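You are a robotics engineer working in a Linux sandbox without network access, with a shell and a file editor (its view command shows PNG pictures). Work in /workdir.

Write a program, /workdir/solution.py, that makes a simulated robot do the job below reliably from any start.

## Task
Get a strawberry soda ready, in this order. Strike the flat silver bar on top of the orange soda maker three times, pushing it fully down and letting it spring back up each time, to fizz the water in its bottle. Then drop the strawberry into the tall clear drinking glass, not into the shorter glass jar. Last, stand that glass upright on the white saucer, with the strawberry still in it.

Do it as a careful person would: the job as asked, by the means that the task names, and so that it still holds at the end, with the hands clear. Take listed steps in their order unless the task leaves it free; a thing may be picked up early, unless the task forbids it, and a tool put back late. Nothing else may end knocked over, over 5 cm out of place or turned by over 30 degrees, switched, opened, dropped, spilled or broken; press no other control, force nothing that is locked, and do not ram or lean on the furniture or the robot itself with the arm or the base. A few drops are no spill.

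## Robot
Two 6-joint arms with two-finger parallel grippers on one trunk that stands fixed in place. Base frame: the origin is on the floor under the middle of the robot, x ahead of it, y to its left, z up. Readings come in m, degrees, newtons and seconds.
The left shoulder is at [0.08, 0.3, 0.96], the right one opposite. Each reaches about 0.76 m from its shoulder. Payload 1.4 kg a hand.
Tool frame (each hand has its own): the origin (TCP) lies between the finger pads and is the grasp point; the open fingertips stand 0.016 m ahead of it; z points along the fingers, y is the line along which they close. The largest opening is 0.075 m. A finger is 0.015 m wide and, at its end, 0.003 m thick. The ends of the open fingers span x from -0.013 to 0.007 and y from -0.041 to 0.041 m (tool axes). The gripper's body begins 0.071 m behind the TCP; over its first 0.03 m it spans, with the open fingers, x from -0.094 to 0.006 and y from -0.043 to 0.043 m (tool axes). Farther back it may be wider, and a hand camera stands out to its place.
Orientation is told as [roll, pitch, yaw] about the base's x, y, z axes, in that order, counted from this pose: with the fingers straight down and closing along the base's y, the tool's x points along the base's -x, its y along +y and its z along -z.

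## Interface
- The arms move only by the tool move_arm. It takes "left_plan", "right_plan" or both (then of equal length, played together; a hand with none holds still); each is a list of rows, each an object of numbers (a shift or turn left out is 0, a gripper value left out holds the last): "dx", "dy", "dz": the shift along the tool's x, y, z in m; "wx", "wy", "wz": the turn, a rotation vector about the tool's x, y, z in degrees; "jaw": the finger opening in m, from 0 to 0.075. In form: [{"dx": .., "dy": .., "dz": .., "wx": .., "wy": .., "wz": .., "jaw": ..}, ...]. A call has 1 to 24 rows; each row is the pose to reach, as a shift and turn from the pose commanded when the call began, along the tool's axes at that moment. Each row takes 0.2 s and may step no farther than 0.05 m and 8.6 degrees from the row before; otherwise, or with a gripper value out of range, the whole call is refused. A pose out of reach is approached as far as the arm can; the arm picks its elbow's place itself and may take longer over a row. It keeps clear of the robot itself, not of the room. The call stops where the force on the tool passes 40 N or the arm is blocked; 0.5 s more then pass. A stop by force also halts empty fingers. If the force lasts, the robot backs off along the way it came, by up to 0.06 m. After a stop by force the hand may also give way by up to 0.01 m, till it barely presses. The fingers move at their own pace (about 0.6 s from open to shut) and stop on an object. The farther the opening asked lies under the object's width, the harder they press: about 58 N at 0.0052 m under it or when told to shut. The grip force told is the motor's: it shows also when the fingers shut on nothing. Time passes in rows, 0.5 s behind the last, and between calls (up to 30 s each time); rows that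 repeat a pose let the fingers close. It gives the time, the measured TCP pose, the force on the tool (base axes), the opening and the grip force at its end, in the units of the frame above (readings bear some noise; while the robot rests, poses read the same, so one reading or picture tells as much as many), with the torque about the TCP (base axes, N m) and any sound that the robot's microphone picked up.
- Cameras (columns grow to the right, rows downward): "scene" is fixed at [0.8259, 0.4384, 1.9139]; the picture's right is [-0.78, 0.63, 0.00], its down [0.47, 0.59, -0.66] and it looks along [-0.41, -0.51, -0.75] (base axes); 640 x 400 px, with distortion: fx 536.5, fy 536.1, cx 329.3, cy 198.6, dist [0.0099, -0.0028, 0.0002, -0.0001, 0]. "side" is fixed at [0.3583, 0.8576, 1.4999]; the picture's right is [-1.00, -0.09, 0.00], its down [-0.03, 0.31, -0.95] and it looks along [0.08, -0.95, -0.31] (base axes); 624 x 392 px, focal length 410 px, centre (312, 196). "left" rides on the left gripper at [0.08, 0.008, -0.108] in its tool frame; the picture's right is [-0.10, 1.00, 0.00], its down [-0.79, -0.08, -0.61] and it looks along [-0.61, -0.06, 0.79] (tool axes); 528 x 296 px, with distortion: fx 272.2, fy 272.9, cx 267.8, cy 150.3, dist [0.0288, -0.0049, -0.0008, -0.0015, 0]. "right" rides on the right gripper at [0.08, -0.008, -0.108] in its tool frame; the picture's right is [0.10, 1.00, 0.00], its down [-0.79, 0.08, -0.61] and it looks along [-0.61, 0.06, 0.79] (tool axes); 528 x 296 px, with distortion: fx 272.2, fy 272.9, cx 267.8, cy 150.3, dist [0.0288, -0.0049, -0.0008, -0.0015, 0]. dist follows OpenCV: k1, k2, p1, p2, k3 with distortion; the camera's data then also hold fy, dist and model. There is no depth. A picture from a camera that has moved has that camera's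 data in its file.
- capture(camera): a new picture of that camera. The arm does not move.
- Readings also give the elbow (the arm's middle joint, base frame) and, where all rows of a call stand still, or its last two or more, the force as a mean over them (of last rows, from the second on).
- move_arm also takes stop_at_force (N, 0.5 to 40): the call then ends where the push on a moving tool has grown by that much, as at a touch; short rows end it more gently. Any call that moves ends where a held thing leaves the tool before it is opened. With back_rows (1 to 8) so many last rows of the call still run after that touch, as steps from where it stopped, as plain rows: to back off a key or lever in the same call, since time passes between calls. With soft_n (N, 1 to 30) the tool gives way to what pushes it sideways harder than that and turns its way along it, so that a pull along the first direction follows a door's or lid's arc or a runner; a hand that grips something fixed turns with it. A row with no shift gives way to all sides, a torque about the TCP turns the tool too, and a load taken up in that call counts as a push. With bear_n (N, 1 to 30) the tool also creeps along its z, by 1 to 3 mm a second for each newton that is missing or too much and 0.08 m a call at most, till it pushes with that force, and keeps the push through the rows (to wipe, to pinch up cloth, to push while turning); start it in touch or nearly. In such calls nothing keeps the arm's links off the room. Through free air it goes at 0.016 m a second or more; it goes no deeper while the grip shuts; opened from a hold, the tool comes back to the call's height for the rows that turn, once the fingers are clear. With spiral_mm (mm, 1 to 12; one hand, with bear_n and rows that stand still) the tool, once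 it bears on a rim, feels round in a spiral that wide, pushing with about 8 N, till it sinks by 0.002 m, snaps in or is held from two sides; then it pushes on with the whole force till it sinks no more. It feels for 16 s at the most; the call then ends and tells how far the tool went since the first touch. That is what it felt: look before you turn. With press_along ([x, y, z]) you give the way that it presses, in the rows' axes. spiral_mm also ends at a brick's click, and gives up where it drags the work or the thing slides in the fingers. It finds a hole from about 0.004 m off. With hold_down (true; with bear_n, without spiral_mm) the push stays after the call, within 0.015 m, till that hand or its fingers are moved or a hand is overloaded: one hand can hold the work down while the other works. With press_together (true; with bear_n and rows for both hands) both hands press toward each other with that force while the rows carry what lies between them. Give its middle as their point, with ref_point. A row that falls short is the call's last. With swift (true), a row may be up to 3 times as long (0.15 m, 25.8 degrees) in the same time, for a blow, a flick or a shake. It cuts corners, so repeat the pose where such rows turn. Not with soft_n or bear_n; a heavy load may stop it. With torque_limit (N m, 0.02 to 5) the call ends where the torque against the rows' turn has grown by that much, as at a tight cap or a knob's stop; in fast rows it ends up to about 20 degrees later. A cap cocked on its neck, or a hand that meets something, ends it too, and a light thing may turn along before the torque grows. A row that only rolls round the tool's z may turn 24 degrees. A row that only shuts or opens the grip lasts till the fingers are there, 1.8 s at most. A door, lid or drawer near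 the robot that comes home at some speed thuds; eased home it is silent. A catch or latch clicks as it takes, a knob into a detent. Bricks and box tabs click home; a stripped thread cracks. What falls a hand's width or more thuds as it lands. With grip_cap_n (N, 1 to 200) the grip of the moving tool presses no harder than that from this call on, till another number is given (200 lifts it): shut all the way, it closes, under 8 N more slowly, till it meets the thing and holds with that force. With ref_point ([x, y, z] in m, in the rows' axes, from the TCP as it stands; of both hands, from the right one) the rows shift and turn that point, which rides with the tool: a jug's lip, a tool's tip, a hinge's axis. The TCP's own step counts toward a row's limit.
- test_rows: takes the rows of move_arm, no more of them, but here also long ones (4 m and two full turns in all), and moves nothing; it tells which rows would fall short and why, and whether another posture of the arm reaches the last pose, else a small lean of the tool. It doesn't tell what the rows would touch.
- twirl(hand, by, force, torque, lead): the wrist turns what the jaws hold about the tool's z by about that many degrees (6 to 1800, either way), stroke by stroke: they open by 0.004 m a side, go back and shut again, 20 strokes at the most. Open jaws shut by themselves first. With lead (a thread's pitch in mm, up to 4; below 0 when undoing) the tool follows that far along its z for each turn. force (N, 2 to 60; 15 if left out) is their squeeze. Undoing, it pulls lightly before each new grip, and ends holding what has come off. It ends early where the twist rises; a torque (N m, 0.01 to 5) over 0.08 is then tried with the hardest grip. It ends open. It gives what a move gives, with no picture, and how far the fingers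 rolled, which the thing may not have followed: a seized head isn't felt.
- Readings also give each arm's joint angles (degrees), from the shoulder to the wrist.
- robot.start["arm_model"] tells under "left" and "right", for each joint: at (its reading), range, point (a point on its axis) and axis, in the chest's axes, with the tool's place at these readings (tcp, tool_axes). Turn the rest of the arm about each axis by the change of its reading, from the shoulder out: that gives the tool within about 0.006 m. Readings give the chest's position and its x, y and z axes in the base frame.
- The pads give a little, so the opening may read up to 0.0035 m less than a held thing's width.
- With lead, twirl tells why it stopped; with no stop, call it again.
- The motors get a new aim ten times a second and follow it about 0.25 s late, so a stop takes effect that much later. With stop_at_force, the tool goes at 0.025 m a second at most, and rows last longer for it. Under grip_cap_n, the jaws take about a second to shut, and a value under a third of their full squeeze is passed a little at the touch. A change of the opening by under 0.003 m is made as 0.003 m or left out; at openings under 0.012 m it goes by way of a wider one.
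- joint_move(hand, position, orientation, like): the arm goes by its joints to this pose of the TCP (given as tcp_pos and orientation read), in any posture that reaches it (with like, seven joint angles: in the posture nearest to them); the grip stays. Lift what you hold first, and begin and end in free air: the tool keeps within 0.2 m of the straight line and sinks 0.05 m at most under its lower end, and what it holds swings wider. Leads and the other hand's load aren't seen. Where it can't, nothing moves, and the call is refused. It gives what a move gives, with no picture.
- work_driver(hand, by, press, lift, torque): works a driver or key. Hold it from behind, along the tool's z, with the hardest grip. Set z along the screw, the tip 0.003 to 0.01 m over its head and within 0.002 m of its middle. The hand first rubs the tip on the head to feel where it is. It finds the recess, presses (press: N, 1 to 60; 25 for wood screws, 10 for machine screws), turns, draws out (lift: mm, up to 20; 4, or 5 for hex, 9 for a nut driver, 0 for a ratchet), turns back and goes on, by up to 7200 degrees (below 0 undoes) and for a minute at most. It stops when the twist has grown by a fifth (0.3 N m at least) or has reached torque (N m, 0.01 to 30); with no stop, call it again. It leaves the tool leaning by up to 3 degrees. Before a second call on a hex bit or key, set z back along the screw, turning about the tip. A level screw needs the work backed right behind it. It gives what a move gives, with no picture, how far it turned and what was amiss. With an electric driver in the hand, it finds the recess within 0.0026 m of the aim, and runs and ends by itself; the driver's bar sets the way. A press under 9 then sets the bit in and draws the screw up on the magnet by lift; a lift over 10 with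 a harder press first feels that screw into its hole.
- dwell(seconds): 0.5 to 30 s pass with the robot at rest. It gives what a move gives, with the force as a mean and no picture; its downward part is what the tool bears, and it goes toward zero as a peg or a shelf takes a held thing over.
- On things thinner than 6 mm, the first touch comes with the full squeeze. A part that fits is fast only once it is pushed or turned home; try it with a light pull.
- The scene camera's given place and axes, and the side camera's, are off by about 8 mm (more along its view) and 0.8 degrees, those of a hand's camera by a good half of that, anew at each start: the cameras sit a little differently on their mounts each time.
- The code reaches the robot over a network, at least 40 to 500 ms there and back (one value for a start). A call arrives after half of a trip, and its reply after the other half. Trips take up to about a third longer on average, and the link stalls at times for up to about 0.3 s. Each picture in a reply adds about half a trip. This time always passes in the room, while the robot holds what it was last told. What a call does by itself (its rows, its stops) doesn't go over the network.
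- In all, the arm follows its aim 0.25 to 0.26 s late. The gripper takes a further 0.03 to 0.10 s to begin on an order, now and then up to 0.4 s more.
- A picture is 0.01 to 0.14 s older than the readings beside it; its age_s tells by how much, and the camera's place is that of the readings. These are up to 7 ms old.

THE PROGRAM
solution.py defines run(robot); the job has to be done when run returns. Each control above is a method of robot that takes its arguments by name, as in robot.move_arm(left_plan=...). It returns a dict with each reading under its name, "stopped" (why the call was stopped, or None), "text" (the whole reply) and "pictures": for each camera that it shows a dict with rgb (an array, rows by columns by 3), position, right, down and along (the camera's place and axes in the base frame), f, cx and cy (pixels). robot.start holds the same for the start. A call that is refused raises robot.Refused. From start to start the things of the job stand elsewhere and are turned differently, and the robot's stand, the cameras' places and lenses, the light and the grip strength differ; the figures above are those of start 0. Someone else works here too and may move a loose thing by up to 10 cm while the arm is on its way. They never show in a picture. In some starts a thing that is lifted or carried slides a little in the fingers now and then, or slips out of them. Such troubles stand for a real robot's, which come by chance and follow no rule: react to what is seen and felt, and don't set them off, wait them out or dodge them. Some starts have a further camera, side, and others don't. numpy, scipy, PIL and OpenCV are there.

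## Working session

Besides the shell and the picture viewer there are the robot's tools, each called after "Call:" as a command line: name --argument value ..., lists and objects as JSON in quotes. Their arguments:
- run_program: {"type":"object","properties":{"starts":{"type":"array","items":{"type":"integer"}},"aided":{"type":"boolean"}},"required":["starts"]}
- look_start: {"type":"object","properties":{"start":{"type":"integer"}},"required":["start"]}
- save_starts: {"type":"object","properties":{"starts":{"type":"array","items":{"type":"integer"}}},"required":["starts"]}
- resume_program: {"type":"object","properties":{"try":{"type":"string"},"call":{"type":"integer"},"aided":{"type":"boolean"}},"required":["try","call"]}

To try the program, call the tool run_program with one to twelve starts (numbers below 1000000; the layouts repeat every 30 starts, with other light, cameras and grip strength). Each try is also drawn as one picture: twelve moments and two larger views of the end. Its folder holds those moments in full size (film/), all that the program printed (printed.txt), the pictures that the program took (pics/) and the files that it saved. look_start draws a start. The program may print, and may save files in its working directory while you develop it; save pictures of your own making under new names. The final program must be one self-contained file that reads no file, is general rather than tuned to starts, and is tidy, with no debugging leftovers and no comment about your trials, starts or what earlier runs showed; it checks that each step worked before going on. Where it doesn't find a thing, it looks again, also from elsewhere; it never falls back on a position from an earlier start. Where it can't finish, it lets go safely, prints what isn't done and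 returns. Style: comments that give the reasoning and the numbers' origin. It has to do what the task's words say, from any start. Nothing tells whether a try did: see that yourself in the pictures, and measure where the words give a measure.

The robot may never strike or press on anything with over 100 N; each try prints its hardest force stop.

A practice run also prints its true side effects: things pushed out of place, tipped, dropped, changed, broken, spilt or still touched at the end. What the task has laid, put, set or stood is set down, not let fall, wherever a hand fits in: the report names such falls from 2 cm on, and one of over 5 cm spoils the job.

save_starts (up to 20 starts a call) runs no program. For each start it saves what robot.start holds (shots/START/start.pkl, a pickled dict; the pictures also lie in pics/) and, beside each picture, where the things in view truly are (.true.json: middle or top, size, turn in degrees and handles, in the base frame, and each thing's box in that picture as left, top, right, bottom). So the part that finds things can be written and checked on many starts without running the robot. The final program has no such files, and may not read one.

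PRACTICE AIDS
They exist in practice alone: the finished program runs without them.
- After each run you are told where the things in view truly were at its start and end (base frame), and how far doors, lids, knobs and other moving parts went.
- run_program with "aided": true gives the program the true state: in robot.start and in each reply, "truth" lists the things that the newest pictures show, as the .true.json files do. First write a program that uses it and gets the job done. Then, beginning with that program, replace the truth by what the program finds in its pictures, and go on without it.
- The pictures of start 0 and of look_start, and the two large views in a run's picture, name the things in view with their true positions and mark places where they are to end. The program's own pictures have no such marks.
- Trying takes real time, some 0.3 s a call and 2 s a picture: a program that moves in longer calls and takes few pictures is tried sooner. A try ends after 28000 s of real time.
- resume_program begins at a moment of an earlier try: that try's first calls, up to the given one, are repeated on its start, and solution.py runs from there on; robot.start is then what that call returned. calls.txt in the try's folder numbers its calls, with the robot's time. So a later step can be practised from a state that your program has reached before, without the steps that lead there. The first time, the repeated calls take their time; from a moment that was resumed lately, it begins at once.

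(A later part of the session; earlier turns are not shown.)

```bash
cd /workdir/dev && cat p3_arm.py devtail.py build.sh
```

```text
# ---------------------------------------------------------------------------------------------
# The arms. A hand's pose is (place of the TCP, tool axes as columns).
# ---------------------------------------------------------------------------------------------

FINGERS_DOWN = np.diag([-1.0, 1.0, -1.0])
CAMERA_AT = np.array([0.08, 0.0, -0.108])  # tool frame
TRAVEL_HEIGHT = 1.055                      # of the TCP: the fingertips pass 0.04 over the glass
WIDE_OPEN = 0.075

# From the robot's arm_model: first axis to shoulder, upper arm, forearm (set off from the elbow's
# zero by BEND), the link between the wrist's pitch and yaw, and that yaw axis in the tool frame.
SHOULDER, UPPER_ARM, FOREARM, BEND, WRIST_LINK = 0.02, 0.264, 0.2522, np.radians(13.76), 0.074
WRIST_AT = np.array([-0.0438, 0.0, -0.1664])
# Joint ranges, less room for the corrections that come on top of a plan. The elbow's least angle
# keeps the arm from being stretched straight.
JOINTS_LOW = np.radians([-100, -70, 35, -83, -75, -108])
JOINTS_HIGH = np.radians([100, 105, 163, 83, 75, 108])

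# One finger as the hand's camera sees it: (x, y beyond its inner face, z) in the tool frame.
FINGER_INNER = np.array([(-0.004, 0.0004, 0.016), (-0.013, -0.0012, 0.0), (-0.024, -0.0004, -0.0125),
                         (-0.035, 0.0012, -0.025), (-0.06, 0.0016, -0.04)])
FINGER_OUTER = np.array([(0.004, 0.0046, 0.015), (0.0045, 0.0066, 0.0), (0.005, 0.0122, -0.02),
                         (0.006, 0.0198, -0.04)])
FINGER_TIP = np.array([(0.003, 0.0, 0.016), (0.003, 0.003, 0.016)])
FINGER_ROOT = np.array([(x, y, -0.06) for x in (0.007, -0.08) for y in (0.0, 0.026)])


def toward(heading):
    return np.array([np.cos(np.radians(heading)), np.sin(np.radians(heading)), 0.0])


def attitude(heading, tilt):
    """Tool axes with a level grip, the fingers raised by `tilt` degrees from down toward `heading`."""
    return Rotation.from_euler("ZY", [heading, -tilt], degrees=True).as_matrix() @ FINGERS_DOWN


def heading_and_tilt(axes):
    heading = np.degrees(np.arctan2(-axes[0, 1], axes[1, 1]))
    return heading, np.degrees(np.arctan2(axes[:, 2] @ toward(heading), -axes[2, 2]))


def turn_between(axes, other):
    """The rotation vector from one set of axes to another, in the former."""
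    return Rotation.from_matrix(axes.T @ other).as_rotvec()


def straight(start, end, pace):
    """Poses on a straight line, at most `pace` apart and turning 190 degrees for each m of it."""
    turn = turn_between(start[1], end[1])
    count = int(np.ceil(max(np.linalg.norm(end[0] - start[0]), 0.3 * np.linalg.norm(turn), 1e-6) / pace))
    return [(start[0] + part * (end[0] - start[0]), start[1] @ Rotation.from_rotvec(part * turn).as_matrix())
            for part in np.arange(1, count + 1) / count]


def along(corners, count):
    """Evenly spaced points of a broken line."""
    way = np.r_[0, np.cumsum(np.linalg.norm(np.diff(corners, axis=0), axis=1))]
    return np.stack([np.interp(np.linspace(0, way[-1], count), way, column) for column in corners.T], 1)


def on_fingers(points, gap):
    """Points of the one finger, placed on each of the two."""
    return [(points + [0, gap / 2, 0]) * [1, hand, 1] for hand in (1, -1)]


def hand_points(gap):
    """Points all over the hand, in the tool frame: fingers, body and wrist, camera on its stalk."""
    finger = np.vstack([along(FINGER_INNER, 9), along(FINGER_OUTER, 7), FINGER_ROOT])
    body = list(itertools.product(np.linspace(-0.094, 0.006, 6), np.linspace(-0.05, 0.05, 5), (-0.071, -0.1, -0.14)))
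    stalk = along(np.array([(0.0, 0.0, -0.12), CAMERA_AT]), 5)
    return np.vstack([*on_fingers(finger, gap), body, stalk, block(CAMERA_AT - 0.02, CAMERA_AT + 0.02, 0.01)])


class Setback(Exception):
    """This attempt has failed; the step starts again from a fresh look."""


class Arm:
    """One arm. Its joints are soft, so it keeps apart what it was told (aim) and where it is."""

    def __init__(self, robot, side):
        self.robot, self.side, self.base = robot, side, BASES[side]
        self.outward = 1 if side == "left" else -1
        self.mount_error = np.zeros(3)  # where the camera sits, less where it is said to; tool frame
        self.load = None                # the name of what it holds
        self.read(robot.start)
        self.aim = self.place, self.axes

    def read(self, reply):
        self.place = np.array(reply[self.side + "_tcp_pos"], float)
        self.axes = Rotation.from_euler("xyz", reply[self.side + "_orientation"], degrees=True).as_matrix() @ FINGERS_DOWN
        self.gap = reply[self.side + "_finger_gap"]

    # Geometry

    def heading_to(self, place):
        return np.degrees(np.arctan2(place[1] - self.base[1], place[0] - self.base[0]))

    def joints(self, place, axes):
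        """Joint angles for a pose, elbow up. Beyond reach, those of the stretched arm."""
        wrist, fingers = place + axes @ WRIST_AT - self.base, axes[:, 2]
        out = unit(flat(wrist))
        across = np.cross(UP, out)
        pitch = np.arctan2(fingers @ out, fingers[2]) % (2 * np.pi)
        link = np.sin(pitch) * out + np.cos(pitch) * UP
        ahead, above = wrist @ out - WRIST_LINK * np.sin(pitch) - SHOULDER, wrist[2] - WRIST_LINK * np.cos(pitch)
        elbow = np.arccos(np.clip((ahead ** 2 + above ** 2 - UPPER_ARM ** 2 - FOREARM ** 2)
                                  / (2 * UPPER_ARM * FOREARM), -1, 1))
        shoulder = np.arctan2(ahead, above) - np.arctan2(FOREARM * np.sin(elbow), UPPER_ARM + FOREARM * np.cos(elbow))
        yaw = np.arcsin(np.clip(fingers @ across, -1, 1))
        unrolled = across * np.cos(yaw) - link * np.sin(yaw)
        roll = np.arctan2(np.cross(unrolled, axes[:, 1]) @ fingers, unrolled @ axes[:, 1])
        return np.array([np.arctan2(out[1], out[0]), shoulder, elbow + BEND, pitch - shoulder - elbow - BEND, yaw, roll])

    def pose_at(self, joints):
        swing, shoulder, elbow, wrist, yaw, roll = joints
        out = toward(np.degrees(swing))
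        upper, fore, link = (np.sin(angle) * out + np.cos(angle) * UP
                             for angle in (shoulder, shoulder + elbow - BEND, shoulder + elbow + wrist))
        fingers = link * np.cos(yaw) + np.cross(UP, out) * np.sin(yaw)
        unrolled = np.cross(UP, out) * np.cos(yaw) - link * np.sin(yaw)
        closing = unrolled * np.cos(roll) + np.cross(fingers, unrolled) * np.sin(roll)
        axes = np.stack([np.cross(closing, fingers), closing, fingers], 1)
        return self.base + SHOULDER * out + UPPER_ARM * upper + FOREARM * fore + WRIST_LINK * link - axes @ WRIST_AT, axes

    def reaches(self, place, axes):
        joints = self.joints(place, axes)
        return bool(np.all((JOINTS_LOW < joints) & (joints < JOINTS_HIGH)))

    def steepest(self, place, heading, least_tilt):
        """The pose here with the least tilt that is in reach (raised fingers reach farther), or None."""
        poses = ((place, attitude(heading, tilt)) for tilt in np.arange(least_tilt, 121, 5))
        return next((pose for pose in poses if self.reaches(*pose)), None)

    def over(self, place, axes):
        """The pose at travelling height straight above this one, or None."""
        heading, tilt = heading_and_tilt(axes)
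        return (self.steepest(flat(place) + TRAVEL_HEIGHT * UP, heading, tilt)
                or self.steepest(flat(place) + TRAVEL_HEIGHT * UP, self.heading_to(place), 20))

    def drawn_in(self, heading):
        """A pose from which the arm can swing round clear of all that stands on the counter."""
        return self.base + 0.25 * toward(heading) + 0.15 * UP, attitude(heading, 25)

    # Moving

    def follow(self, poses, jaw=None, **options):
        """Aim at the poses in turn, and give the last reply. Only a blow may end in a stop."""
        for first in range(0, len(poses), 24):
            batch, (origin, axes) = poses[first:first + 24], self.aim
            rows = [dict(zip(("dx", "dy", "dz", "wx", "wy", "wz"),
                             map(float, [*axes.T @ (place - origin), *np.degrees(turn_between(axes, turned))])),
                         **({} if jaw is None else {"jaw": jaw})) for place, turned in batch]
            reply = self.robot.move_arm(**{self.side + "_plan": rows}, **options)
            self.read(reply)
            # After a stop, or a row that fell short, the robot aims at where the hand has got to.
            cut_short = reply["stopped"] or "out of reach" in reply["text"]
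            self.aim = (self.place, self.axes) if cut_short else batch[-1]
            if self.load and (self.gap < self.held_gap - 0.01 or "left the tool" in (reply["stopped"] or "")):
                lost, self.load = self.load, None
                raise Setback(f"the {lost} slipped out of the fingers")
            if reply["stopped"] and not options.get("swift"):
                raise Setback(reply["stopped"])
        return reply

    def line(self, place, axes, pace=0.03, **options):
        return self.follow(straight(self.aim, (place, axes), pace), **options)

    def swing(self, place, axes, pace=0.04, **options):
        """Go by even turns of the joints: unlike a straight line, that never leaves the arm's reach."""
        start, end = self.joints(*self.aim), self.joints(place, axes)
        for count in itertools.count(1):
            poses = [self.aim] + [self.pose_at(joints) for joints in np.linspace(start, end, count + 1)[1:]]
            if all(len(straight(a, b, pace)) == 1 for a, b in zip(poses, poses[1:])):
                return self.follow(poses[1:], **options)

    def glide(self, place, axes, **options):
        """Go straight, which keeps the height and stays over the counter, if all the way is in reach."""
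        in_reach = all(self.reaches(*pose) for pose in straight(self.aim, (place, axes), 0.03))
        return (self.line if in_reach else self.swing)(place, axes, **options)

    def shift(self, place, axes=None, pace=0.02, **options):
        """Move the aim by what the hand lacks to this pose, which makes up for its sag."""
        turned = self.aim[1] if axes is None else axes @ self.axes.T @ self.aim[1]
        return self.line(self.aim[0] + place - self.place, turned, pace, **options)

    def settle(self, place, axes=None, within=0.002):
        """Shift till the hand is there; the joints' friction swallows part of each small move."""
        for _ in range(6):
            if np.linalg.norm(place - self.place) > within:
                self.shift(place, axes)

    def grip(self, name, force, least, most):
        """Shut the fingers on a thing whose width is between `least` and `most`."""
        self.follow([self.aim], 0.0, grip_cap_n=force)
        note(name, 'gap', self.gap)  #DEV
        if not least < self.gap < most:
            raise Setback(f"the fingers missed the {name}")
        self.load, self.held_gap = name, self.gap

    def release(self, jaw):
        self.load = None
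        self.follow([self.aim], jaw)

    # Seeing

    def snapshot(self):
        return self.robot.capture(camera=self.side)["pictures"][self.side], self.place, self.axes, self.gap

    def view(self, picture, place, axes, gap):
        view = View(picture, doubt=0.055)  # the hand is turned 2 to 6 degrees off its reading
        view.eye += axes @ self.mount_error
        for finger in on_fingers(np.vstack([FINGER_INNER, FINGER_OUTER, FINGER_ROOT]), gap):
            view.hide(place + finger @ axes.T)
        return view

    def look(self):
        return self.view(*self.snapshot())

    def calibrate(self, snapshots):
        """Find where the camera sits on the hand, from the edges of the dark fingers."""
        views = [(View(picture), *rest) for picture, *rest in snapshots]
        edges = ((along(FINGER_INNER, 16), (0, 1, 0)), (along(FINGER_OUTER, 20), (0, -1, 0)),
                 (along(FINGER_TIP, 3), (0, 0, -1)))

        def score(errors, width):
            steps = [view.step("light", view.edge(place + (points - errors[:, None]) @ axes.T,
                                                  axes @ (np.array(inward) * [1, hand, 1])), width)
                     for view, place, axes, gap in views for curve, inward in edges
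                     for hand, points in zip((1, -1), on_fingers(curve, gap))]
            return np.tanh(-np.nan_to_num(np.hstack(steps)) / 0.8).mean(1)

        self.mount_error = refine(score, [np.zeros(3)], [0.006] * 3, [8, 4, 2, 1.5])[0]


# ---- development harness ----
import pickle, traceback, time
_LOG = []; _T = {}
def _fmt(x):
    if isinstance(x, (float, np.floating)): return f'{x:.4f}'
    if isinstance(x, np.ndarray): return str(x.round(4).tolist())
    if isinstance(x, dict): return '{' + ', '.join(f'{k}: {_fmt(v)}' for k, v in x.items()) + '}'
    if isinstance(x, (list, tuple)): return '[' + ', '.join(map(_fmt, x)) + ']'
    return str(x)
_NAMES = {'glass': 'water glass', 'saucer': 'saucer', 'strawberry': 'strawberry', 'soda maker': 'soda maker lever'}
def note(*a, view=None, found=None):
    extra = ''
    if view is not None:
        _LOG.append(('spot', a[0], dict(eye=view.eye, picture=view.picture, open=np.packbits(view.open), doubt=view.doubt), [vars(f) for f in found], dict(_T)))
        if _NAMES.get(a[0]) in _T: extra = ' true ' + str(_T[_NAMES[a[0]]]['centre'])
    _LOG.append(('note', ' '.join(map(_fmt, a)) + extra))
def lever(): return _T.get('soda maker lever', {}).get('now')
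RESCUE = False
def rescue(view, name, near, reach, found):
    if not RESCUE or name not in (GLASS, SAUCER) or _NAMES[name] not in _T: return found
    c = np.array(_T[_NAMES[name]]['centre']) - [0, 0, 0.055 if name == GLASS else 0.012]
    good = bool(found) and found[0].score >= ENOUGH[name] * max(found[0].share, 0.5)
    if good and apart(found[0].place, c) < 0.04: return found
    if apart(c, near) > 0.04:
        if good: note('RESCUE false', name)
        return []
    note('RESCUE', name); found = FINDERS[name](view, c, 0.02)
    for f in found: f.score = 1
    return found
class _Robot:
    def __init__(s, r): s.r = r; s.start = r.start; s.Refused = r.Refused; s.n = 0; _LOG.append(('call', 'start', {}, r.start)); s.truth(r.start)
    def truth(s, reply): _T.update({t['name']: t for t in reply.get('truth', [])})
    def __getattr__(s, name):
        def call(**kw):
            reply = getattr(s.r, name)(**kw); s.n += 1; s.truth(reply); _LOG.append(('call', name, kw, reply))
            return reply
        return call
_run = run
def run(robot):
    t0 = time.process_time()
    try: _run(_Robot(robot))
    except Exception: print(traceback.format_exc())
    finally:
        print('cpu', round(time.process_time() - t0)); pickle.dump(_LOG, open('log.pkl', 'wb'))
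#!/bin/bash
# dev: with harness;  final: without
cd /workdir/dev
if [ "$1" = final ]; then cat p[0-9]_*.py | grep -v '#DEV' > ../solution.py; else cat p[0-9]_*.py devtail.py > ../solution.py; fi
python3 -c "import ast;ast.parse(open('/workdir/solution.py').read())" && wc -l ../solution.py
```

```bash
cd /workdir/dev && cat p4_job.py
```

```text
# ---------------------------------------------------------------------------------------------
# The job
# ---------------------------------------------------------------------------------------------

class Unfinished(Exception):
    """The job can't be taken further."""


MAKER, BERRY, GLASS, SAUCER = "soda maker", "strawberry", "glass", "saucer"
FINDERS = {MAKER: find_makers, BERRY: find_berries, GLASS: find_glasses, SAUCER: find_saucers}
ENOUGH = {MAKER: 0.55, BERRY: 0.5, GLASS: 0.28, SAUCER: 0.4}  # the least scores that count as seen
COUNTER_MIDDLE = np.array([0.5, 0.0, COUNTER])
NUDGED = 0.14  # how far from its last place a thing is sought: someone's 0.1 m, and our own error

BERRY_JAW = 0.05
BERRY_PAD = np.array([-0.001, 0.0, 0.008])  # the spot of the pads that takes the berry; tool frame
BERRY_WAIST = 0.013                         # its height then, which leaves the tips 0.004 off the counter
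GLASS_WAIST = 0.062  # over the glass's centre of weight, and the gripper's body clears the rim by 0.012
CARRY_LIFT = SAUCER_HEIGHT + 0.014


class Job:
    def __init__(self, robot):
        self.robot = robot
        self.arms = [Arm(robot, side) for side in BASES]
        self.working = None  # the arm that is out; the other is parked
        self.places = {}     # where each thing was last seen
        self.leads = {}      # where the last survey puts the things that no close look has found yet
        self.surveys = 0
        self.strikes = 0
        self.foot = None     # the held glass's foot and its upright, in the tool frame

    # Getting about

    def rise(self, arm):
        if arm.place[2] < TRAVEL_HEIGHT - 0.025:
            arm.line(*(arm.over(arm.place, arm.axes) or arm.drawn_in(arm.heading_to(arm.place))))

    def park(self):
        arm = self.working
        self.rise(arm)
        arm.swing(*arm.drawn_in(arm.heading_to(arm.place)))
        arm.swing(*arm.drawn_in(35 * arm.outward))
        self.working = None

    def travel(self, arm, place, axes, jaw=WIDE_OPEN):
        """Take a hand to a pose at travelling height or above."""
        if self.working not in (None, arm):
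            self.park()
        self.working = arm
        self.rise(arm)
        here, there = arm.heading_to(arm.place), arm.heading_to(place)
        if max(arm.place[2], place[2]) > TRAVEL_HEIGHT + 0.1:  # to or from the bar
            arm.swing(*arm.drawn_in(here))
            arm.swing(*arm.drawn_in(there))
        arm.glide(place, axes, jaw=None if arm.load else jaw)

    def nearest(self, place):
        return min(self.arms, key=lambda arm: apart(arm.base, place))

    def clearance(self, arm, poses, gap, but):
        """The least room between the hand at these poses and the things, bar one, or its own arm."""
        maker = self.places[MAKER]
        # Upright cylinders, as (place, radius, height over the counter).
        around = [(maker + [-0.05, 0, 0], 0.095, 0.02), (maker + [-0.05, 0, 0], 0.055, 0.365),
                  (maker + [0.06, 0, 0], 0.06, 0.365), (arm.base, 0.05, 0.35)]
        if GLASS not in but:
            around.append((self.places[GLASS], GLASS_RADIUS, GLASS_HEIGHT))
        if apart(self.places[SAUCER], self.places[but[0]]) > SAUCER_RADIUS:
            around.append((self.places[SAUCER], SAUCER_RADIUS, SAUCER_HEIGHT))
        points = np.vstack([place + hand_points(gap) @ axes.T for place, axes in poses])
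        return min(np.maximum(apart(points, place) - radius, points[:, 2] - COUNTER - height).min()
                   for place, radius, height in around)

    def free_spot(self):
        """A bare place that both arms reach: as far out as glass and saucer are, and near the middle."""
        ahead = (self.places[GLASS][0] + self.places[SAUCER][0]) / 2
        spots = [np.array([ahead, aside, COUNTER]) for aside in sorted(np.arange(-0.3, 0.31, 0.02), key=abs)]
        return max(spots, key=lambda spot: min(0.13, *(apart(spot, self.places[name]) for name in (BERRY, GLASS, SAUCER))))

    # Looking

    def survey(self):
        """Sweep the counter with each hand's camera, and list where the things may be."""
        views = []
        for arm in self.arms:
            snapshots = []
            for heading in ((10, -20, -45), (25, -5, -33))[self.surveys % 2]:
                self.travel(arm, *arm.drawn_in(heading * arm.outward))
                snapshots.append(arm.snapshot())
            # Each pose of the arms hides another part of the counter from the fixed cameras.
            views += [View(self.robot.capture(camera=camera)["pictures"][camera])
                      for camera in ("scene", "side") if camera in self.robot.start["pictures"]]
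            if not self.surveys:
                arm.calibrate(snapshots)
            views += [arm.view(*snapshot) for snapshot in snapshots]
        self.surveys += 1
        for view in views: note('survey', view=view, found=[])  #DEV
        for name, find in FINDERS.items():
            if name not in self.places:
                seen = [sighting for view in views for sighting in find(view, COUNTER_MIDDLE, 0.6)
                        if sighting.score > ENOUGH[name] and not (name == GLASS and is_jar(view, sighting))]
                self.leads[name] = self.agree(seen, ENOUGH[name])
        note('leads', self.leads)  #DEV

    @staticmethod
    def agree(sightings, enough):
        """Places that the sightings point to, those with the most support first."""
        places = np.array([sighting.place for sighting in sightings]).reshape(-1, 3)
        weights = np.array([max(sighting.score - enough, 0) ** 2 for sighting in sightings])
        close = apart(places[:, None], places[None]) < 0.06
        leads = []
        while weights.any() and len(leads) < 3:
            members = close[np.argmax(close @ weights)]
            leads.append(flat(np.average(places, 0, weights * members)) + COUNTER * UP)
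            weights[members] = 0
        return leads

    def vantage(self, arm, name, place):
        """A pose whose camera has the thing whole in view, between and just under the fingertips."""
        heading = arm.heading_to(place)
        if name == MAKER:
            return arm.steepest(place + BAR_END - 0.24 * toward(heading) - 0.04 * UP, heading, 50) or arm.drawn_in(heading)
        middle, off_fingers = (GLASS_HEIGHT / 2, 24 if arm.load else 28) if name == GLASS else (0.015, 23)
        for tilt in range(15, 56, 5):
            axes = attitude(heading, tilt)
            camera = axes @ CAMERA_AT
            back = (TRAVEL_HEIGHT + camera[2] - COUNTER - middle) * np.tan(np.radians(tilt + off_fingers))
            pose = flat(place - camera) - back * toward(heading) + TRAVEL_HEIGHT * UP, axes
            if arm.reaches(*pose):
                return pose
        return arm.drawn_in(heading)

    def spot(self, view, name, near, reach=NUDGED):
        """The thing in this picture, or None. Its place is kept."""
        found = FINDERS[name](view, near, reach)
        if name == GLASS and name not in self.places:
            found = [glass for glass in found if not is_jar(view, glass)]
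        note(name, [(s.place.round(3).tolist(), round(s.score, 2), round(s.share, 2)) for s in found[:2]], view=view, found=found)  #DEV
        found = rescue(view, name, near, reach, found)  #DEV
        if not found or found[0].score < ENOUGH[name] * max(found[0].share, 0.5):
            return None
        self.places[name] = found[0].place
        return found[0]

    def expect(self, view, name, near, within):
        """The thing, which has to be where the move that is under way was planned for."""
        seen = self.spot(view, name, near)
        if not seen or apart(seen.place, near) > within:
            raise Setback(f"the {name} isn't where it was")
        return seen

    def guesses(self, name):
        """Where to look for a thing: at its last place, then where one survey after another points."""
        last = self.places.get(name)
        if last is not None:
            yield last
            yield last - 0.08 * unit(flat(last - self.nearest(last).base))  # it may lie under the hand
            del self.places[name]
        for _ in range(2):
            if name not in self.leads:
                self.survey()
            yield from self.leads.pop(name)
        if last is not None:
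            self.places[name] = last

    def inspect(self, name, arm=None):
        """Go and see the thing from close by. Gives its sighting and the view."""
        for guess in self.guesses(name):
            for _ in range(3):
                looker = arm or self.nearest(guess)
                self.travel(looker, *self.vantage(looker, name, guess))
                view = looker.look()
                seen = self.spot(view, name, guess)
                if not seen:
                    break
                if apart(seen.place, guess) < 0.035:
                    return seen, view
                guess = seen.place
        raise Unfinished(f"the {name} is nowhere to be seen")

    def get_ready(self):
        for arm in self.arms:
            # The hands may hang in front of the counter's edge, so first straight up.
            arm.line(flat(arm.place) - [0.005, 0, 0] + max(arm.place[2], 1.01) * UP, attitude(0, 5))
            self.working = arm
            self.park()
        for name in (SAUCER, BERRY, GLASS):
            self.inspect(name)
        return True

    # Fizzing

    def fizz(self):
        maker, _ = self.inspect(MAKER)
        arm, heading = self.working, self.working.heading_to(maker.point(BAR_END))
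        # A second look from just before the bar, where the hand's wrong tilt hardly matters.
        before = arm.steepest(maker.point(BAR_END) - 0.1 * toward(heading) - 0.015 * UP, heading, 65)
        if before is None:
            raise Unfinished("the bar is out of reach")
        arm.swing(*before, jaw=0.05)
        bar = self.expect(arm.look(), MAKER, maker.place, 0.06).point(BAR_END)
        # The fingers point a little up, so that their flat undersides meet the bar at its very end,
        # and are nearly shut, so that it can't pass between them. They lie 0.038 over it, or down
        # to 0.02 if the arm is too short, which sags so that it has to reach 0.025 over its hover.
        for beyond in (0.012, 0.006, 0.0, -0.006):
            hover = bar + beyond * toward(heading) + 0.033 * UP
            highest = arm.steepest(hover + 0.025 * UP, heading, 100)
            if highest and heading_and_tilt(highest[1])[1] < 118:
                break
        if highest is None:
            raise Unfinished("the bar is out of reach")
        note('beyond', beyond)  #DEV
        arm.swing(hover - 0.08 * toward(heading), attitude(heading, 90), jaw=0.02)
        arm.line(highest[0] - 0.05 * toward(heading), highest[1])
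        try:
            while self.strikes < 3:
                arm.settle(hover, within=0.006)
                self.strike(arm, bar, highest)
        finally:
            arm.line(arm.place - 0.08 * toward(heading), attitude(heading, 90))
        return True

    def strike(self, arm, bar, highest):
        """One blow from above the bar, down to its stop, and up again till it has sprung back."""
        # The bar stops 0.02 down and needs some 5 N there. The soft arm gives that when it is held
        # back by 0.055, while its wrist yields by 10 degrees. Soon after, it calls itself blocked.
        heading, tilt = heading_and_tilt(highest[1])
        down = flat(arm.aim[0]) + (bar[2] - 0.065) * UP, attitude(heading, tilt - 10)
        replies = [arm.follow([down] * 2, swift=True)]
        note('strike', tilt, arm.place[2] - down[0][2], bar[2] - arm.place[2], 'lever', lever())  #DEV
        if not replies[0]["stopped"]:
            replies.append(arm.follow([(flat(down[0]) + (arm.place[2] - 0.065) * UP, down[1])], swift=True))
            note('deeper', bar[2] - arm.place[2], 'lever', lever())  #DEV
        if arm.place[2] < bar[2] - 0.04:
            raise Setback("the fingers went past the bar")
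        clicked = any("click" in reply["text"] for reply in replies)
        self.strikes += clicked
        arm.line(*highest, pace=0.045)
        note('up', arm.place[2] - bar[2], 'lever', lever())  #DEV
        if not clicked:
            raise Setback("the bar didn't click")

    # The strawberry

    def plan_berry_grip(self, arms):
        """The best (arm, gripping pose, pose just before it) that keeps the hand off the other things."""
        berry, best, least = self.places[BERRY], None, np.inf
        for arm, swerve, tilt in itertools.product(arms, range(-105, 106, 15), range(0, 51, 5)):
            axes = attitude(arm.heading_to(berry) + swerve, tilt)
            grip = berry + BERRY_WAIST * UP - axes @ BERRY_PAD, axes
            before = grip[0] - 0.04 * axes[:, 2], axes
            cost = abs(swerve) / 90 + abs(tilt - 20) / 45 + 5 * max(apart(arm.base, self.places[GLASS]) - 0.5, 0)
            if cost > least or not (arm.reaches(*grip) and arm.reaches(*before) and arm.over(*before)):
                continue
            way = [grip, *straight(grip, before, 0.02), *straight(before, arm.over(*before), 0.03)]
            room = self.clearance(arm, way, BERRY_JAW, but=[BERRY])
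            cost += 100 * max(0.025 - room, 0)
            if room > 0.002 and cost < least:
                best, least = (arm, grip, before), cost
        return best

    def pick_berry(self):
        plan = self.plan_berry_grip(self.arms)
        berry, view = self.inspect(BERRY, plan and plan[0])
        if apart(berry.place, self.places[GLASS]) < GLASS_RADIUS:
            raise Setback("the strawberry seems to be in the glass after all")
        plan = self.plan_berry_grip([self.working]) or self.plan_berry_grip(self.arms)
        if plan is None:
            self.move_glass(self.free_spot())
            raise Setback("no hand can get at the strawberry")
        arm, grip, before = plan
        note('berry plan', arm.side, heading_and_tilt(grip[1]), arm.heading_to(grip[0]))  #DEV
        self.travel(arm, *arm.over(*before), jaw=BERRY_JAW)
        arm.line(before[0] + 0.01 * UP, before[1])
        for back in (0.02, 0.0):
            seen = self.expect(arm.look(), BERRY, berry.place, 0.03)
            arm.settle(grip[0] + seen.place - berry.place - back * grip[1][:, 2], within=0.002 + back / 10)
        # 4 N holds its few grams well and stays under the 7 N that would dent it.
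        arm.grip(BERRY, 4, 0.018, 0.036)
        # Straight up at first, for the counter's edge may be close behind it.
        arm.shift(arm.place + 0.03 * UP, pace=0.015)

    def lay_berry(self, arm):
        spot = self.free_spot()
        pose = arm.steepest(spot + (BERRY_WAIST + 0.02) * UP, arm.heading_to(spot), 15)
        self.travel(arm, *arm.over(*pose))
        arm.line(*pose)
        arm.settle(pose[0] - 0.005 * UP, within=0.004)
        arm.release(BERRY_JAW)
        self.places[BERRY] = spot

    def release_berry(self, arm):
        """Bring the berry just over the rim and let go, if the glass is still seen under it."""
        glass, _ = self.inspect(GLASS, arm)
        heading = arm.heading_to(glass.place)
        # At 25 degrees or more, the gripper's body hardly juts out beyond the glass.
        pose = arm.steepest(flat(glass.point(GLASS_HEIGHT * UP)) + (TRAVEL_HEIGHT + 0.01) * UP, heading, 25)
        if pose is None or heading_and_tilt(pose[1])[1] > 75:
            self.lay_berry(arm)
            raise Setback("the glass is out of this arm's reach")
        arm.glide(*pose)
        arm.settle(glass.point((GLASS_HEIGHT + 0.035) * UP) - arm.axes @ BERRY_PAD, within=0.003)
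        glass = self.expect(arm.look(), GLASS, glass.place, 0.025)
        arm.settle(glass.point((GLASS_HEIGHT + 0.035) * UP) - arm.axes @ BERRY_PAD, within=0.005)
        arm.release(arm.gap + 0.015)

    def berry_in_glass(self):
        glass, view = self.inspect(GLASS, self.working)
        for berry in find_berries(view, glass.place, 0.1):
            # Where the line of sight meets the level at which a berry lies in the glass. Inside,
            # that is within 0.014 of the axis; outside, 0.036 or more from it.
            ray, up = berry.place + BERRY_RADIUS * UP - view.eye, glass.axes[:, 2]
            middle = glass.place + (GLASS_FLOOR + BERRY_RADIUS) * up
            off = np.linalg.norm(view.eye + ray * ((middle - view.eye) @ up) / (ray @ up) - middle)
            note('in glass?', off, berry.score)  #DEV
            if off < 0.026 and berry.score > 0.3:
                self.places[BERRY] = glass.place
                return True
        return False

    def drop_berry(self):
        holder = next((arm for arm in self.arms if arm.load), None)
        if holder is None:
            if self.berry_in_glass():
                return True
            self.pick_berry()
        self.release_berry(holder or self.working)
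        return False

    # The glass

    def glass_poses(self, arm, foot, but):
        """The best (gripping pose, pose before it) for a glass that stands or is to stand here, or None."""
        best, least = None, np.inf
        for swerve, tilt in itertools.product(range(-60, 61, 10), (50, 55, 60)):
            heading = arm.heading_to(foot) + swerve
            grip = foot + GLASS_WAIST * UP, attitude(heading, tilt)
            before = grip[0] - 0.065 * toward(heading), grip[1]
            cost = abs(swerve) / 40 + abs(tilt - 55) / 10
            # Sagging under the glass, the hand is aimed up to 0.025 higher than it carries.
            if cost > least or not (arm.reaches(grip[0] + (CARRY_LIFT + 0.025) * UP, grip[1])
                                    and arm.reaches(*before) and arm.over(*before)):
                continue
            room = self.clearance(arm, [grip, before], WIDE_OPEN, but)
            cost += 100 * max(0.02 - room, 0)
            if room > 0.002 and cost < least:
                best, least = (grip, before), cost
        return best

    def grip_glass(self, arm):
        """Slide the open fingers round the glass, with 0.003 to spare a side, and shut them."""
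        planned = self.inspect(GLASS, arm)[0].place
        poses = self.glass_poses(arm, planned, [GLASS])
        if poses is None:
            raise Setback("no hand can get at the glass")
        grip, before = poses
        self.travel(arm, *arm.over(*before))
        arm.line(before[0] + 0.005 * UP, before[1])
        for back in (0.055, 0.04, 0.0):
            glass = self.expect(arm.look(), GLASS, planned, 0.035)
            arm.settle(glass.point(GLASS_WAIST * UP) - back * unit(grip[0] - before[0]), within=0.0015 if back else 0.004)
        arm.grip(GLASS, 25, 0.06, 0.074)
        # The fingers have centred it between them.
        self.foot = (glass.place - arm.place) @ arm.axes * [1, 0, 1], heading_and_tilt(arm.axes)[1]
        self.dev_held(arm, 'gripped', arm.look())  #DEV

    def dev_held(self, arm, tag, view):  #DEV
        near = arm.place + arm.axes @ self.foot[0]; view.level = near[2]  #DEV
        found = find_glasses(view, near, 0.02); view.level = COUNTER  #DEV
        note('held', tag, self.foot[0], [((s.place - arm.place) @ arm.axes, s.axes[:, 2], s.score, s.share) for s in found[:1]], arm.gap, view=view, found=found)  #DEV
        _LOG.append(('held', tag, near, arm.place, arm.axes))  #DEV

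    def holding_over(self, place, heading):
        """The pose that holds the glass upright with its foot at this place."""
        foot, tilt = self.foot
        axes = attitude(heading, tilt)
        return place - axes @ foot, axes

    def stand_glass(self, arm, place, heading):
        """Lower the glass till what is under it has taken its weight, let go and draw back."""
        arm.settle(*self.holding_over(place + (CARRY_LIFT - SAUCER_FLOOR) * UP, heading), within=0.003)
        over, axes = self.holding_over(place + 0.015 * UP, heading)
        arm.shift(over, axes)
        # The glass weighs the hand down by up to 0.02, so the aim goes on that far after the touch.
        sag = arm.aim[0][2] - arm.place[2]
        for _ in range(14):
            arm.shift(flat(over) + (arm.place[2] - 0.007) * UP, axes)
            note('lower', arm.place[2] - over[2] + 0.015, arm.aim[0] - arm.place, heading_and_tilt(arm.axes), arm.gap)  #DEV
            if arm.aim[0][2] - arm.place[2] < sag - 0.022:
                break
        view = arm.look(); self.dev_held(arm, 'down', view)  #DEV
        found = find_saucers(view, self.places[SAUCER], 0.03); note('saucer', 'down', [(s.place, s.score, s.share) for s in found[:1]], view=view, found=found)  #DEV
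        self.places[GLASS] = place
        self.leave_glass(arm)

    def leave_glass(self, arm):
        arm.release(WIDE_OPEN)
        arm.shift(arm.place - 0.07 * toward(heading_and_tilt(arm.axes)[0]), pace=0.012)

    def beside_saucer(self, arm, heading):
        """A pose from which the saucer shows beside the held glass, rather than behind it."""
        saucer = flat(self.places[SAUCER]) + (self.places[GLASS][2] + CARRY_LIFT) * UP
        options = []
        for swerve, side in itertools.product(range(-45, 46, 15), (45, -45)):
            foot = saucer - 0.125 * toward(heading + swerve + side)
            pose = self.holding_over(foot, heading + swerve)
            if arm.reaches(pose[0] + 0.025 * UP, pose[1]):
                # It should be on the way, and keep the glass off the counter's edge.
                cost = abs(swerve) / 900 + apart(pose[0], arm.place) + 5 * max(saucer[0] - 0.05 - foot[0], 0)
                options.append((cost, pose))
        return min(options, key=lambda option: option[0])[1]

    def move_glass(self, spot=None):
        """Stand the glass at a spot of the counter, else on the saucer or, failing that, within its arm's reach."""
        able = [arm for arm in self.arms if self.glass_poses(arm, self.places[GLASS], [GLASS])]
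        if not able:
            raise Unfinished("no hand can get at the glass")
        goal = self.places[SAUCER] if spot is None else spot
        arm = min(able, key=lambda arm: max(apart(arm.base, self.places[GLASS]), apart(arm.base, goal)))
        if spot is None:
            goal = self.inspect(SAUCER, arm)[0].place
            poses = self.glass_poses(arm, goal, [SAUCER, GLASS])  #DEV
            if poses and apart(goal, self.places[GLASS]) > 0.12:  #DEV
                self.travel(arm, *arm.over(*poses[1])); arm.line(poses[1][0] + 0.02 * UP, poses[1][1])  #DEV
                view = arm.look(); found = find_saucers(view, goal, 0.03); note('saucer', 'low', [(s.place, s.score, s.share) for s in found[:1]], view=view, found=found)  #DEV
        self.grip_glass(arm)
        arm.settle(*self.holding_over(self.places[GLASS] + (CARRY_LIFT - 0.007) * UP, heading_and_tilt(arm.axes)[0]), within=0.005)
        for _ in range(4):
            poses = self.glass_poses(arm, goal, [SAUCER, GLASS])
            if poses is None and spot is None:
                goal = spot = self.free_spot()
                continue
            if poses is None:
                break
            heading = heading_and_tilt(poses[0][1])[0]
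            if spot is not None:
                return self.stand_glass(arm, spot, heading)
            arm.settle(*self.beside_saucer(arm, heading), within=0.006)
            view = arm.look()
            self.dev_held(arm, 'beside', view)  #DEV
            saucer = self.spot(view, SAUCER, goal)
            if not saucer:
                break
            moved, goal = apart(saucer.place, goal), flat(saucer.place) + self.places[GLASS][2] * UP
            if moved < 0.025:
                return self.stand_glass(arm, goal + SAUCER_FLOOR * UP, heading)
        raise Setback("the saucer isn't where it was")

    def place_glass(self):
        glass, view = self.inspect(GLASS, self.working)
        if apart(glass.place, self.places[SAUCER]) < 0.05:
            saucer = self.spot(view, SAUCER, glass.place)
            note('on saucer?', saucer and apart(saucer.place, glass.place))  #DEV
            if saucer and apart(saucer.place, glass.place) < 0.116:
                return True
        self.move_glass()
        return False

    # The whole

    def get_clear(self):
        """After a setback: a held glass goes back, and a low, empty hand draws back the way it came."""
        arm = self.working
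        if arm and arm.load == GLASS:
            self.stand_glass(arm, self.places[GLASS], arm.heading_to(self.places[GLASS]))
        elif arm and not arm.load and arm.place[2] < COUNTER + GLASS_HEIGHT:
            if apart(arm.place, self.places[GLASS]) < 0.06 and heading_and_tilt(arm.axes)[1] > 45:
                self.leave_glass(arm)
            else:
                arm.release(max(arm.gap, BERRY_JAW))
                arm.shift(arm.place - 0.03 * arm.axes[:, 2])

    def persist(self, step):
        """Repeat a step till it sees that it is done."""
        trouble = "it doesn't look done"
        for _ in range(10):
            try:
                if step():
                    return
            except Setback as setback:
                trouble = setback
                note('SETBACK', setback)  #DEV
                with contextlib.suppress(Setback):
                    self.get_clear()
        raise Unfinished(trouble)

    def finish(self):
        """Put down whatever is held, and take the hands away."""
        for arm in self.arms:
            if arm.load == BERRY:
                self.lay_berry(arm)
        if self.working:
            if self.working.load:
                self.get_clear()
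            self.park()
        return True


def run(robot):
    job = Job(robot)
    steps = [("find the things", job.get_ready), ("strike the bar three times", job.fizz),
             ("drop the strawberry into the glass", job.drop_berry),
             ("stand the glass on the saucer", job.place_glass)]
    try:
        while steps:
            job.persist(steps[0][1])
            steps.pop(0)
        if not job.berry_in_glass():
            print("Not done: the strawberry isn't seen in the glass any more.")
    except (Unfinished, robot.Refused) as trouble:
        print(f"Not done: {'; '.join(name for name, _ in steps)} ({trouble}).")
    try:
        job.persist(job.finish)
    except (Unfinished, robot.Refused) as trouble:
        print(f"The hands aren't clear ({trouble}).")
```

```bash
cd /workdir/dev && cat ed.py log.py summ.py show.py mkset.py sets.py t21.py; ls ..; ls ../tries 2>/dev/null | tail -30
```

```text
def sub(f,a,b):
    f='/workdir/dev/'+f; s=open(f).read(); assert s.count(a)==1,(f,a,s.count(a)); open(f,'w').write(s.replace(a,b))
def between(f,a,b,new):
    f='/workdir/dev/'+f; s=open(f).read(); assert s.count(a)==1,(f,a,s.count(a)); i=s.index(a); j=s.index(b,i+1) if b else len(s); open(f,'w').write(s[:i]+new+s[j:])
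import pickle,sys,numpy as np,glob
def getlog(d):
    d=d if '/' in d else sorted(glob.glob(f'/workdir/runs/*{d}'))[-1]
    return pickle.load(open(d+'/log.pkl','rb'))
if __name__=='__main__':
    L=getlog(sys.argv[1]); full=len(sys.argv)>2; n=-1; lo,hi=(map(int,sys.argv[2:4]) if len(sys.argv)>3 else (0,9999))
    for e in L:
        if e[0]=='call':
            n+=1; r=e[3]
            if e[1]=='move_arm' and lo<=n<=hi:
                side='left' if 'left_plan' in e[2] else 'right'
                ex=[l for l in r['text'].split('\n') if not l.startswith(('left_','right_','chest','time_s')) and 'joints allow' not in l and l.strip() and not l.startswith(('stops so far','stopped in'))]
                if full or ex or r['stopped']: print(f'  #{n} t{r["time_s"]}',side[0],len(e[2][side+'_plan']),r[side+'_tcp_pos'],r[side+'_orientation'],'gap',r[side+'_finger_gap'],r[side+'_grasp_force'],r['stopped'] or '',[x[:150] for x in ex] or '')
        elif e[0]=='note' and lo<=n<=hi and e[1]!='survey': print(f'#{n}',e[1][:230])
import sys,glob,re,os
from log import *
for d in sorted(glob.glob(f'/workdir/runs/{sys.argv[1]}_*'),key=lambda d:int(d.split('start')[-1])):
    if not os.path.exists(d+'/log.pkl'): continue
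    L=getlog(d); n=-1; out=[]; lev=[]; T={}; hist={}
    for e in L:
        if e[0]=='call':
            n+=1; r=e[3]
            for t in r.get('truth',[]):
                if t['name'] in('water glass','saucer','strawberry'):
                    c=np.array(t['centre']); h=hist.setdefault(t['name'],[(n,c)])
                    if np.linalg.norm(c-h[-1][1])>0.0025: h.append((n,c))
            if r.get('stopped'): out.append(f'#{n} STOP '+re.sub(r'.*hand\): |;.*|\(the read.*','',r['stopped'])[:60])
        elif e[0]=='note':
            s=e[1]
            if s.startswith(('strike','deeper')): lev.append(s.split()[-1][:3])
            if s.startswith(('RESCUE','SETBACK','glass gap','on saucer')): out.append(f'#{n} '+s[:50])
    g=hist['water glass']; s=hist['saucer']
    pre=[(k,((c-g[0][1])*1000).round().astype(int).tolist()) for k,c in g[1:] if np.linalg.norm(c-g[0][1])<0.03 and abs(c[2]-g[0][1][2])<0.004][:3]
    print(d.split('/')[-1],n,'calls; lever',' '.join(lev),'| final',((g[-1][1]-s[-1][1])*1000).round().astype(int).tolist(),'nudged',pre,'\n   ','; '.join(out)[:700], open(d+'/printed.txt').read().strip().replace('\n',' ')[-200:])
import sys
from mods import *
from common import *
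from log import getlog
def mkview(d):
    v=View(d['picture'],d['doubt']); v.eye=d['eye']; v.open=np.unpackbits(d['open'])[:v.open.size].reshape(v.open.shape).astype(bool); return v
def spots(run):
    n=-1
    for e in getlog(run):
        if e[0]=='call': n+=1
        elif e[0]=='spot': yield (n,)+tuple(e[1:])
def draw(v,name,found,s=1,T=None):
    im=cv2.resize(v.rgb,None,fx=s,fy=s,interpolation=cv2.INTER_CUBIC) if s!=1 else v.rgb.copy()
    for k,f in enumerate(found[:1]):
        f=Sighting(**f) if isinstance(f,dict) else f
        def rg(r,h): a=np.linspace(0,2*np.pi,40); return v.project(f.place+np.c_[r*np.cos(a),r*np.sin(a),np.full(40,h)]@f.axes.T)
        c=(0,255,0)
        if name=='glass': poly(im,rg(.033,.11),c,s); poly(im,rg(.027,.008),c,s)
        elif name=='saucer': poly(im,rg(.07,.023),c,s)
        elif name=='strawberry': poly(im,rg(.0135,.008),c,s)
        else:
            for pts,_ in MAKER_PARTS:
                h=cv2.convexHull(v.project(f.place+pts@f.axes.T).astype(np.float32))[:,0]; poly(im,np.vstack([h,h[:1]]),c,s)
    return im
if __name__=='__main__':
    run=sys.argv[1]; want=list(map(int,sys.argv[2:]))
    ims=[]
    for n,name,d,found,T in spots(run):
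        if want and n not in want: continue
        v=mkview(d); ims.append(label(draw(v,name,found),f'{n} {name} '+(f"{found[0]['score']:.2f} {found[0]['share']:.2f}" if found else '-')))
    save('/workdir/dev/o.png',grid(ims,3 if len(ims)>4 else 2))
# collect the logged close looks at glass and saucer, with a reference fit near the truth
import sys,glob,os,pickle
from show import *
from multiprocessing import Pool
TN={'glass':'water glass','saucer':'saucer'}
def one(run):
    out=[]; n=-1; last={}
    for e in getlog(run):
        if e[0]=='call':
            n+=1
            if 'left_tcp_pos' in e[3]: last=e[3]
        elif e[0]=='spot' and e[1] in TN and TN[e[1]] in e[4]:
            _,name,d,found,T=e; v=mkview(d)
            c=np.array(T[TN[name]]['centre'])-[0,0,0.055 if name=='glass' else 0.012]
            side=min(('left','right'),key=lambda s:np.linalg.norm(np.array(last[s+'_tcp_pos'])-v.eye))
            gap=last[side+'_finger_gap']; load='berry' if 0.021<gap<0.03 else 'glass' if 0.058<gap<0.07 else ''
            ev=glass_evidence if name=='glass' else saucer_evidence
            def score(p,w): return np.nan_to_num(ev(v,p,w)).mean(1)-0.008*oddness(v,p)
            w=np.round(np.maximum(np.array([0.008,0.005,0.003,0.002])*v.pixels_per_metre(c),[3,2.5,2,1.5]),1)
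            P=scatter(v,c,0.016,12000); s=score(P,w[1]); best=None
            for k in np.argsort(-s)[[0,5,20,60]]:
                p=refine(score,P[k],[0.004]*3+[0.02]*2,w[1:])[None]; sc=score(p,w[2])[0]
                if apart(p[0,:3],c)<0.025 and (best is None or sc>best[0]): best=sc,p[0],np.isfinite(ev(v,p,w[3])).mean()
            out.append(dict(run=os.path.basename(run),n=n,name=name,d=d,true=c,load=load,side=side,ref=best,found=found,T=T,tcp=np.array(last[side+'_tcp_pos']),ori=last[side+'_orientation'],gap=gap))
    return out
if __name__=='__main__':
    os.makedirs('sets',exist_ok=True)
    runs=[r for a in sys.argv[1:] for r in sorted(glob.glob(f'/workdir/runs/{a}_*'))]
    with Pool(2) as p:
        for r,o in zip(runs,p.imap(one,runs)): pickle.dump(o,open(f'sets/{os.path.basename(r)}.pkl','wb')); print(r,len(o))
import glob,pickle
from show import *
def items(name=None,load=None,pat='*'):
    for f in sorted(glob.glob(f'/workdir/dev/sets/{pat}.pkl')):
        for it in pickle.load(open(f,'rb')):
            if (name is None or it['name']==name) and (load is None or it['load']==load): yield it
def sg(p,s=0): return Sighting(p[:3],axes_of(p[None])[0],s)
def tintim(v,k=1500,blur=1.0):
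    t=cv2.GaussianBlur(v.layers['tint'],(0,0),blur); g=np.clip(100+k*(t-np.median(t)),0,255).astype(np.uint8); return np.dstack([g]*3)
from sets import *
ims=[]
for run,ns in (('012_start15',(36,66)),('012_start24',(36,38)),('012_start19',(89,91,115))):
  for n,name,d,found,T in spots(run):
    if name=='glass' and n in ns:
        v=mkview(d); c=np.array(T['water glass']['centre'])-[0,0,.055]
        g=find_glasses(v,c,0.14); j=search(v,jar_evidence,g[0].place,0.04,keep=2)
        print(run,n,[(((s.place-c)*1e3).round(),round(s.score,2),round(s.share,2)) for s in g[:1]+j[:1]])
        ims.append(label(draw(v,'glass',g),f'{run} {n}'))
save('o.png',grid(ims,3))
dev
pics
runs
shots
solution.py
start0
```

```bash
cd /workdir/dev && export OMP_NUM_THREADS=1 OPENBLAS_NUM_THREADS=1 && cat mods.py common.py | head -60; python3 t21.py; python3 summ.py 012
```

```text
import warnings; warnings.simplefilter('ignore')
import glob
for f in sorted(glob.glob('/workdir/dev/p[0-9]_*.py')): exec(compile(open(f).read(),f,'exec'))
import pickle, json, numpy as np, os, glob
def load(n):
    s=pickle.load(open(f'/workdir/shots/{n}/start.pkl','rb'))
    t={}
    for f in glob.glob(f'/workdir/shots/{n}/pics/*.true.json'):
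        for th in json.load(open(f))['things']:
            t.setdefault(th['name'],th)
    ts={th['name']:th for th in json.load(open(f'/workdir/shots/{n}/pics/000_scene.true.json'))['things']}
    t.update(ts)
    return s,t
import cv2
def proj(p, P):
    P=np.atleast_2d(np.asarray(P,float))-p['position']
    x=P@p['right']; y=P@p['down']; z=P@p['along']
    x=x/z;y=y/z
    d=p.get('dist'); 
    if d is not None:
        r2=x*x+y*y; k=1+d[0]*r2+d[1]*r2*r2+d[4]*r2**3
        x,y=x*k+2*d[2]*x*y+d[3]*(r2+2*x*x), y*k+d[2]*(r2+2*y*y)+2*d[3]*x*y
    return np.stack([p['cx']+p['f']*x,p['cy']+p.get('fy',p['f'])*y],-1)
def crop(img,c,h,s):
    M=np.array([[s,0,(h-c[0])*s],[0,s,(h-c[1])*s]],float)
    return cv2.warpAffine(img,M,(int(2*h*s),int(2*h*s)),flags=cv2.INTER_CUBIC)
def save(fn,img): cv2.imwrite(fn,np.ascontiguousarray(img[...,::-1]) if img.ndim==3 else img)
def grid(ims,n):
    h=max(i.shape[0] for i in ims); w=max(i.shape[1] for i in ims)
    o=np.zeros((h*((len(ims)+n-1)//n),w*n,3),np.uint8)
    for k,i in enumerate(ims):
        if i.ndim==2: i=np.dstack([i]*3)
        o[k//n*h:k//n*h+i.shape[0],k%n*w:k%n*w+i.shape[1]]=i
    return o
def pics(run,tags=None,cams=None):
    L=pickle.load(open(f'/workdir/runs/{run}/log.pkl','rb')); T={}; last=None
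    for tag,side,r in L:
        T.update({t['name']:t for t in r.get('truth',[])})
        if 'left_tcp_pos' in r: last=r
        for c,p in r['pictures'].items():
            if (tags is None or tag in tags) and (cams is None or c in cams): yield tag,c,p,dict(T),last
def ring(c,r,z,n=40):
    a=np.linspace(0,2*np.pi,n); return np.stack([c[0]+r*np.cos(a),c[1]+r*np.sin(a),np.full(n,z)],1)
def poly(im,uv,col,s=1): cv2.polylines(im,[np.clip(np.round(((uv+0.5)*s-0.5)*8),-1e5,1e5).astype(np.int32)],False,col,1,cv2.LINE_AA,3)
def label(im,t): im=np.ascontiguousarray(im); cv2.putText(im,t,(5,15),0,0.5,(255,255,0),1); return im
012_start15 36 [(array([  4.,   5., -30.]), np.float64(0.4), np.float64(0.81)), (array([  7.,   5., -23.]), np.float64(0.46), np.float64(0.89))]
012_start15 66 [(array([  3.,   3., -16.]), np.float64(0.4), np.float64(0.73)), (array([  7.,   5., -22.]), np.float64(0.48), np.float64(0.89))]
012_start24 38 [(array([-0., -0., -0.]), np.float64(-0.0), np.float64(0.0)), (array([-0., -0., -0.]), np.float64(-0.0), np.float64(0.0))]
012_start19 89 [(array([ 27.,  17., -13.]), np.float64(0.43), np.float64(0.7)), (array([ 26.,  17., -15.]), np.float64(0.4), np.float64(0.79))]
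012_start19 91 [(array([23., 21., 15.]), np.float64(0.27), np.float64(0.88)), (array([25., 22.,  6.]), np.float64(0.37), np.float64(0.9))]
012_start19 115 [(array([18., 13.,  5.]), np.float64(0.34), np.float64(0.56)), (array([23., 17., -5.]), np.float64(0.37), np.float64(0.7))]
012_start15 72 calls; lever  | final [78, -257, 43] nudged [] 
     Not done: find the things; strike the bar three times; drop the strawberry into the glass; stand the glass on the saucer (the glass is nowhere to be seen). cpu 69
012_start19 225 calls; lever 7.1 7.3 6.7 7.3 7.2 7.3 | final [-44, -354, 43] nudged [] 
    #151 STOP the arm was blocked (hand on something outside); #151 SETBACK stopped in row 2 (right hand): the arm was; #158 STOP the arm was blocked (hand on something outside); #158 SETBACK stopped in row 2 (right hand): the arm was; #166 STOP the arm was blocked (hand on something outside); #166 SETBACK stopped in row 2 (right hand): the arm was; #174 STOP the arm was blocked (hand on something outside); #174 SETBACK stopped in row 2 (right hand): the arm was; #181 STOP the arm was blocked (hand on something outside); #181 SETBACK stopped in row 2 (right hand): the arm was; #189 STOP the arm was blocked (hand on something outside); #189 SETBACK stopped in row 2 (right hand): the arm was; #197 Not done: drop the strawberry into the glass; stand the glass on the saucer (the glass is nowhere to be seen). cpu 86
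012_start20 137 calls; lever 7.2 7.3 6.6 7.3 6.5 7.3 | final [-3, -4, 48] nudged [] 
    #109 glass gap 0.0627; #133 on saucer? 0.0054 cpu 46
012_start21 157 calls; lever 7.2 7.3 7.2 7.3 6.9 7.3 | final [3, 1, 49] nudged [] 
    #129 glass gap 0.0653; #153 on saucer? 0.0108 cpu 46
012_start22 246 calls; lever 7.2 7.3 7.2 7.3 6.4 7.3 | final [4, 1, 48] nudged [] 
    #123 glass gap 0.0669; #134 SETBACK the saucer isn't where it was; #174 glass gap 0.0668; #183 SETBACK the saucer isn't where it was; #219 glass gap 0.0666; #242 on saucer? 0.0130 cpu 58
012_start23 156 calls; lever 7.2 7.3 7.3 7.3 7.3 7.3 | final [-1, -3, 49] nudged [] 
    #125 glass gap 0.0679; #152 on saucer? 0.0067 cpu 45
012_start24 72 calls; lever  | final [-107, -356, 43] nudged [] 
     Not done: find the things; strike the bar three times; drop the strawberry into the glass; stand the glass on the saucer (the glass is nowhere to be seen). cpu 67
012_start25 148 calls; lever 1.4 0.7 0.7 | final [-10, -4, 49] nudged [] 
    #49 STOP the arm was blocked (hand on something outside); #54 STOP the arm was blocked (hand on something outside); #58 STOP the arm was blocked (hand on something outside); #121 glass gap 0.0650; #144 on saucer? 0.0020 cpu 45
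012_start26 176 calls; lever 1.3 7.3 1.1 7.3 6.8 | final [1, 7, 48] nudged [] 
    #52 STOP the arm was blocked (hand on something outside); #55 STOP the arm was blocked (hand on something outside); #111 glass gap 0.0650; #173 SETBACK the glass isn't where it was Not done: stand the glass on the saucer (0.0751 is not a number from 0 to 0.075). cpu 63
012_start27 143 calls; lever 7.2 7.3 7.3 7.3 7.3 7.3 | final [-4, 6, 49] nudged [] 
    #115 glass gap 0.0627; #139 on saucer? 0.0089 cpu 47
```

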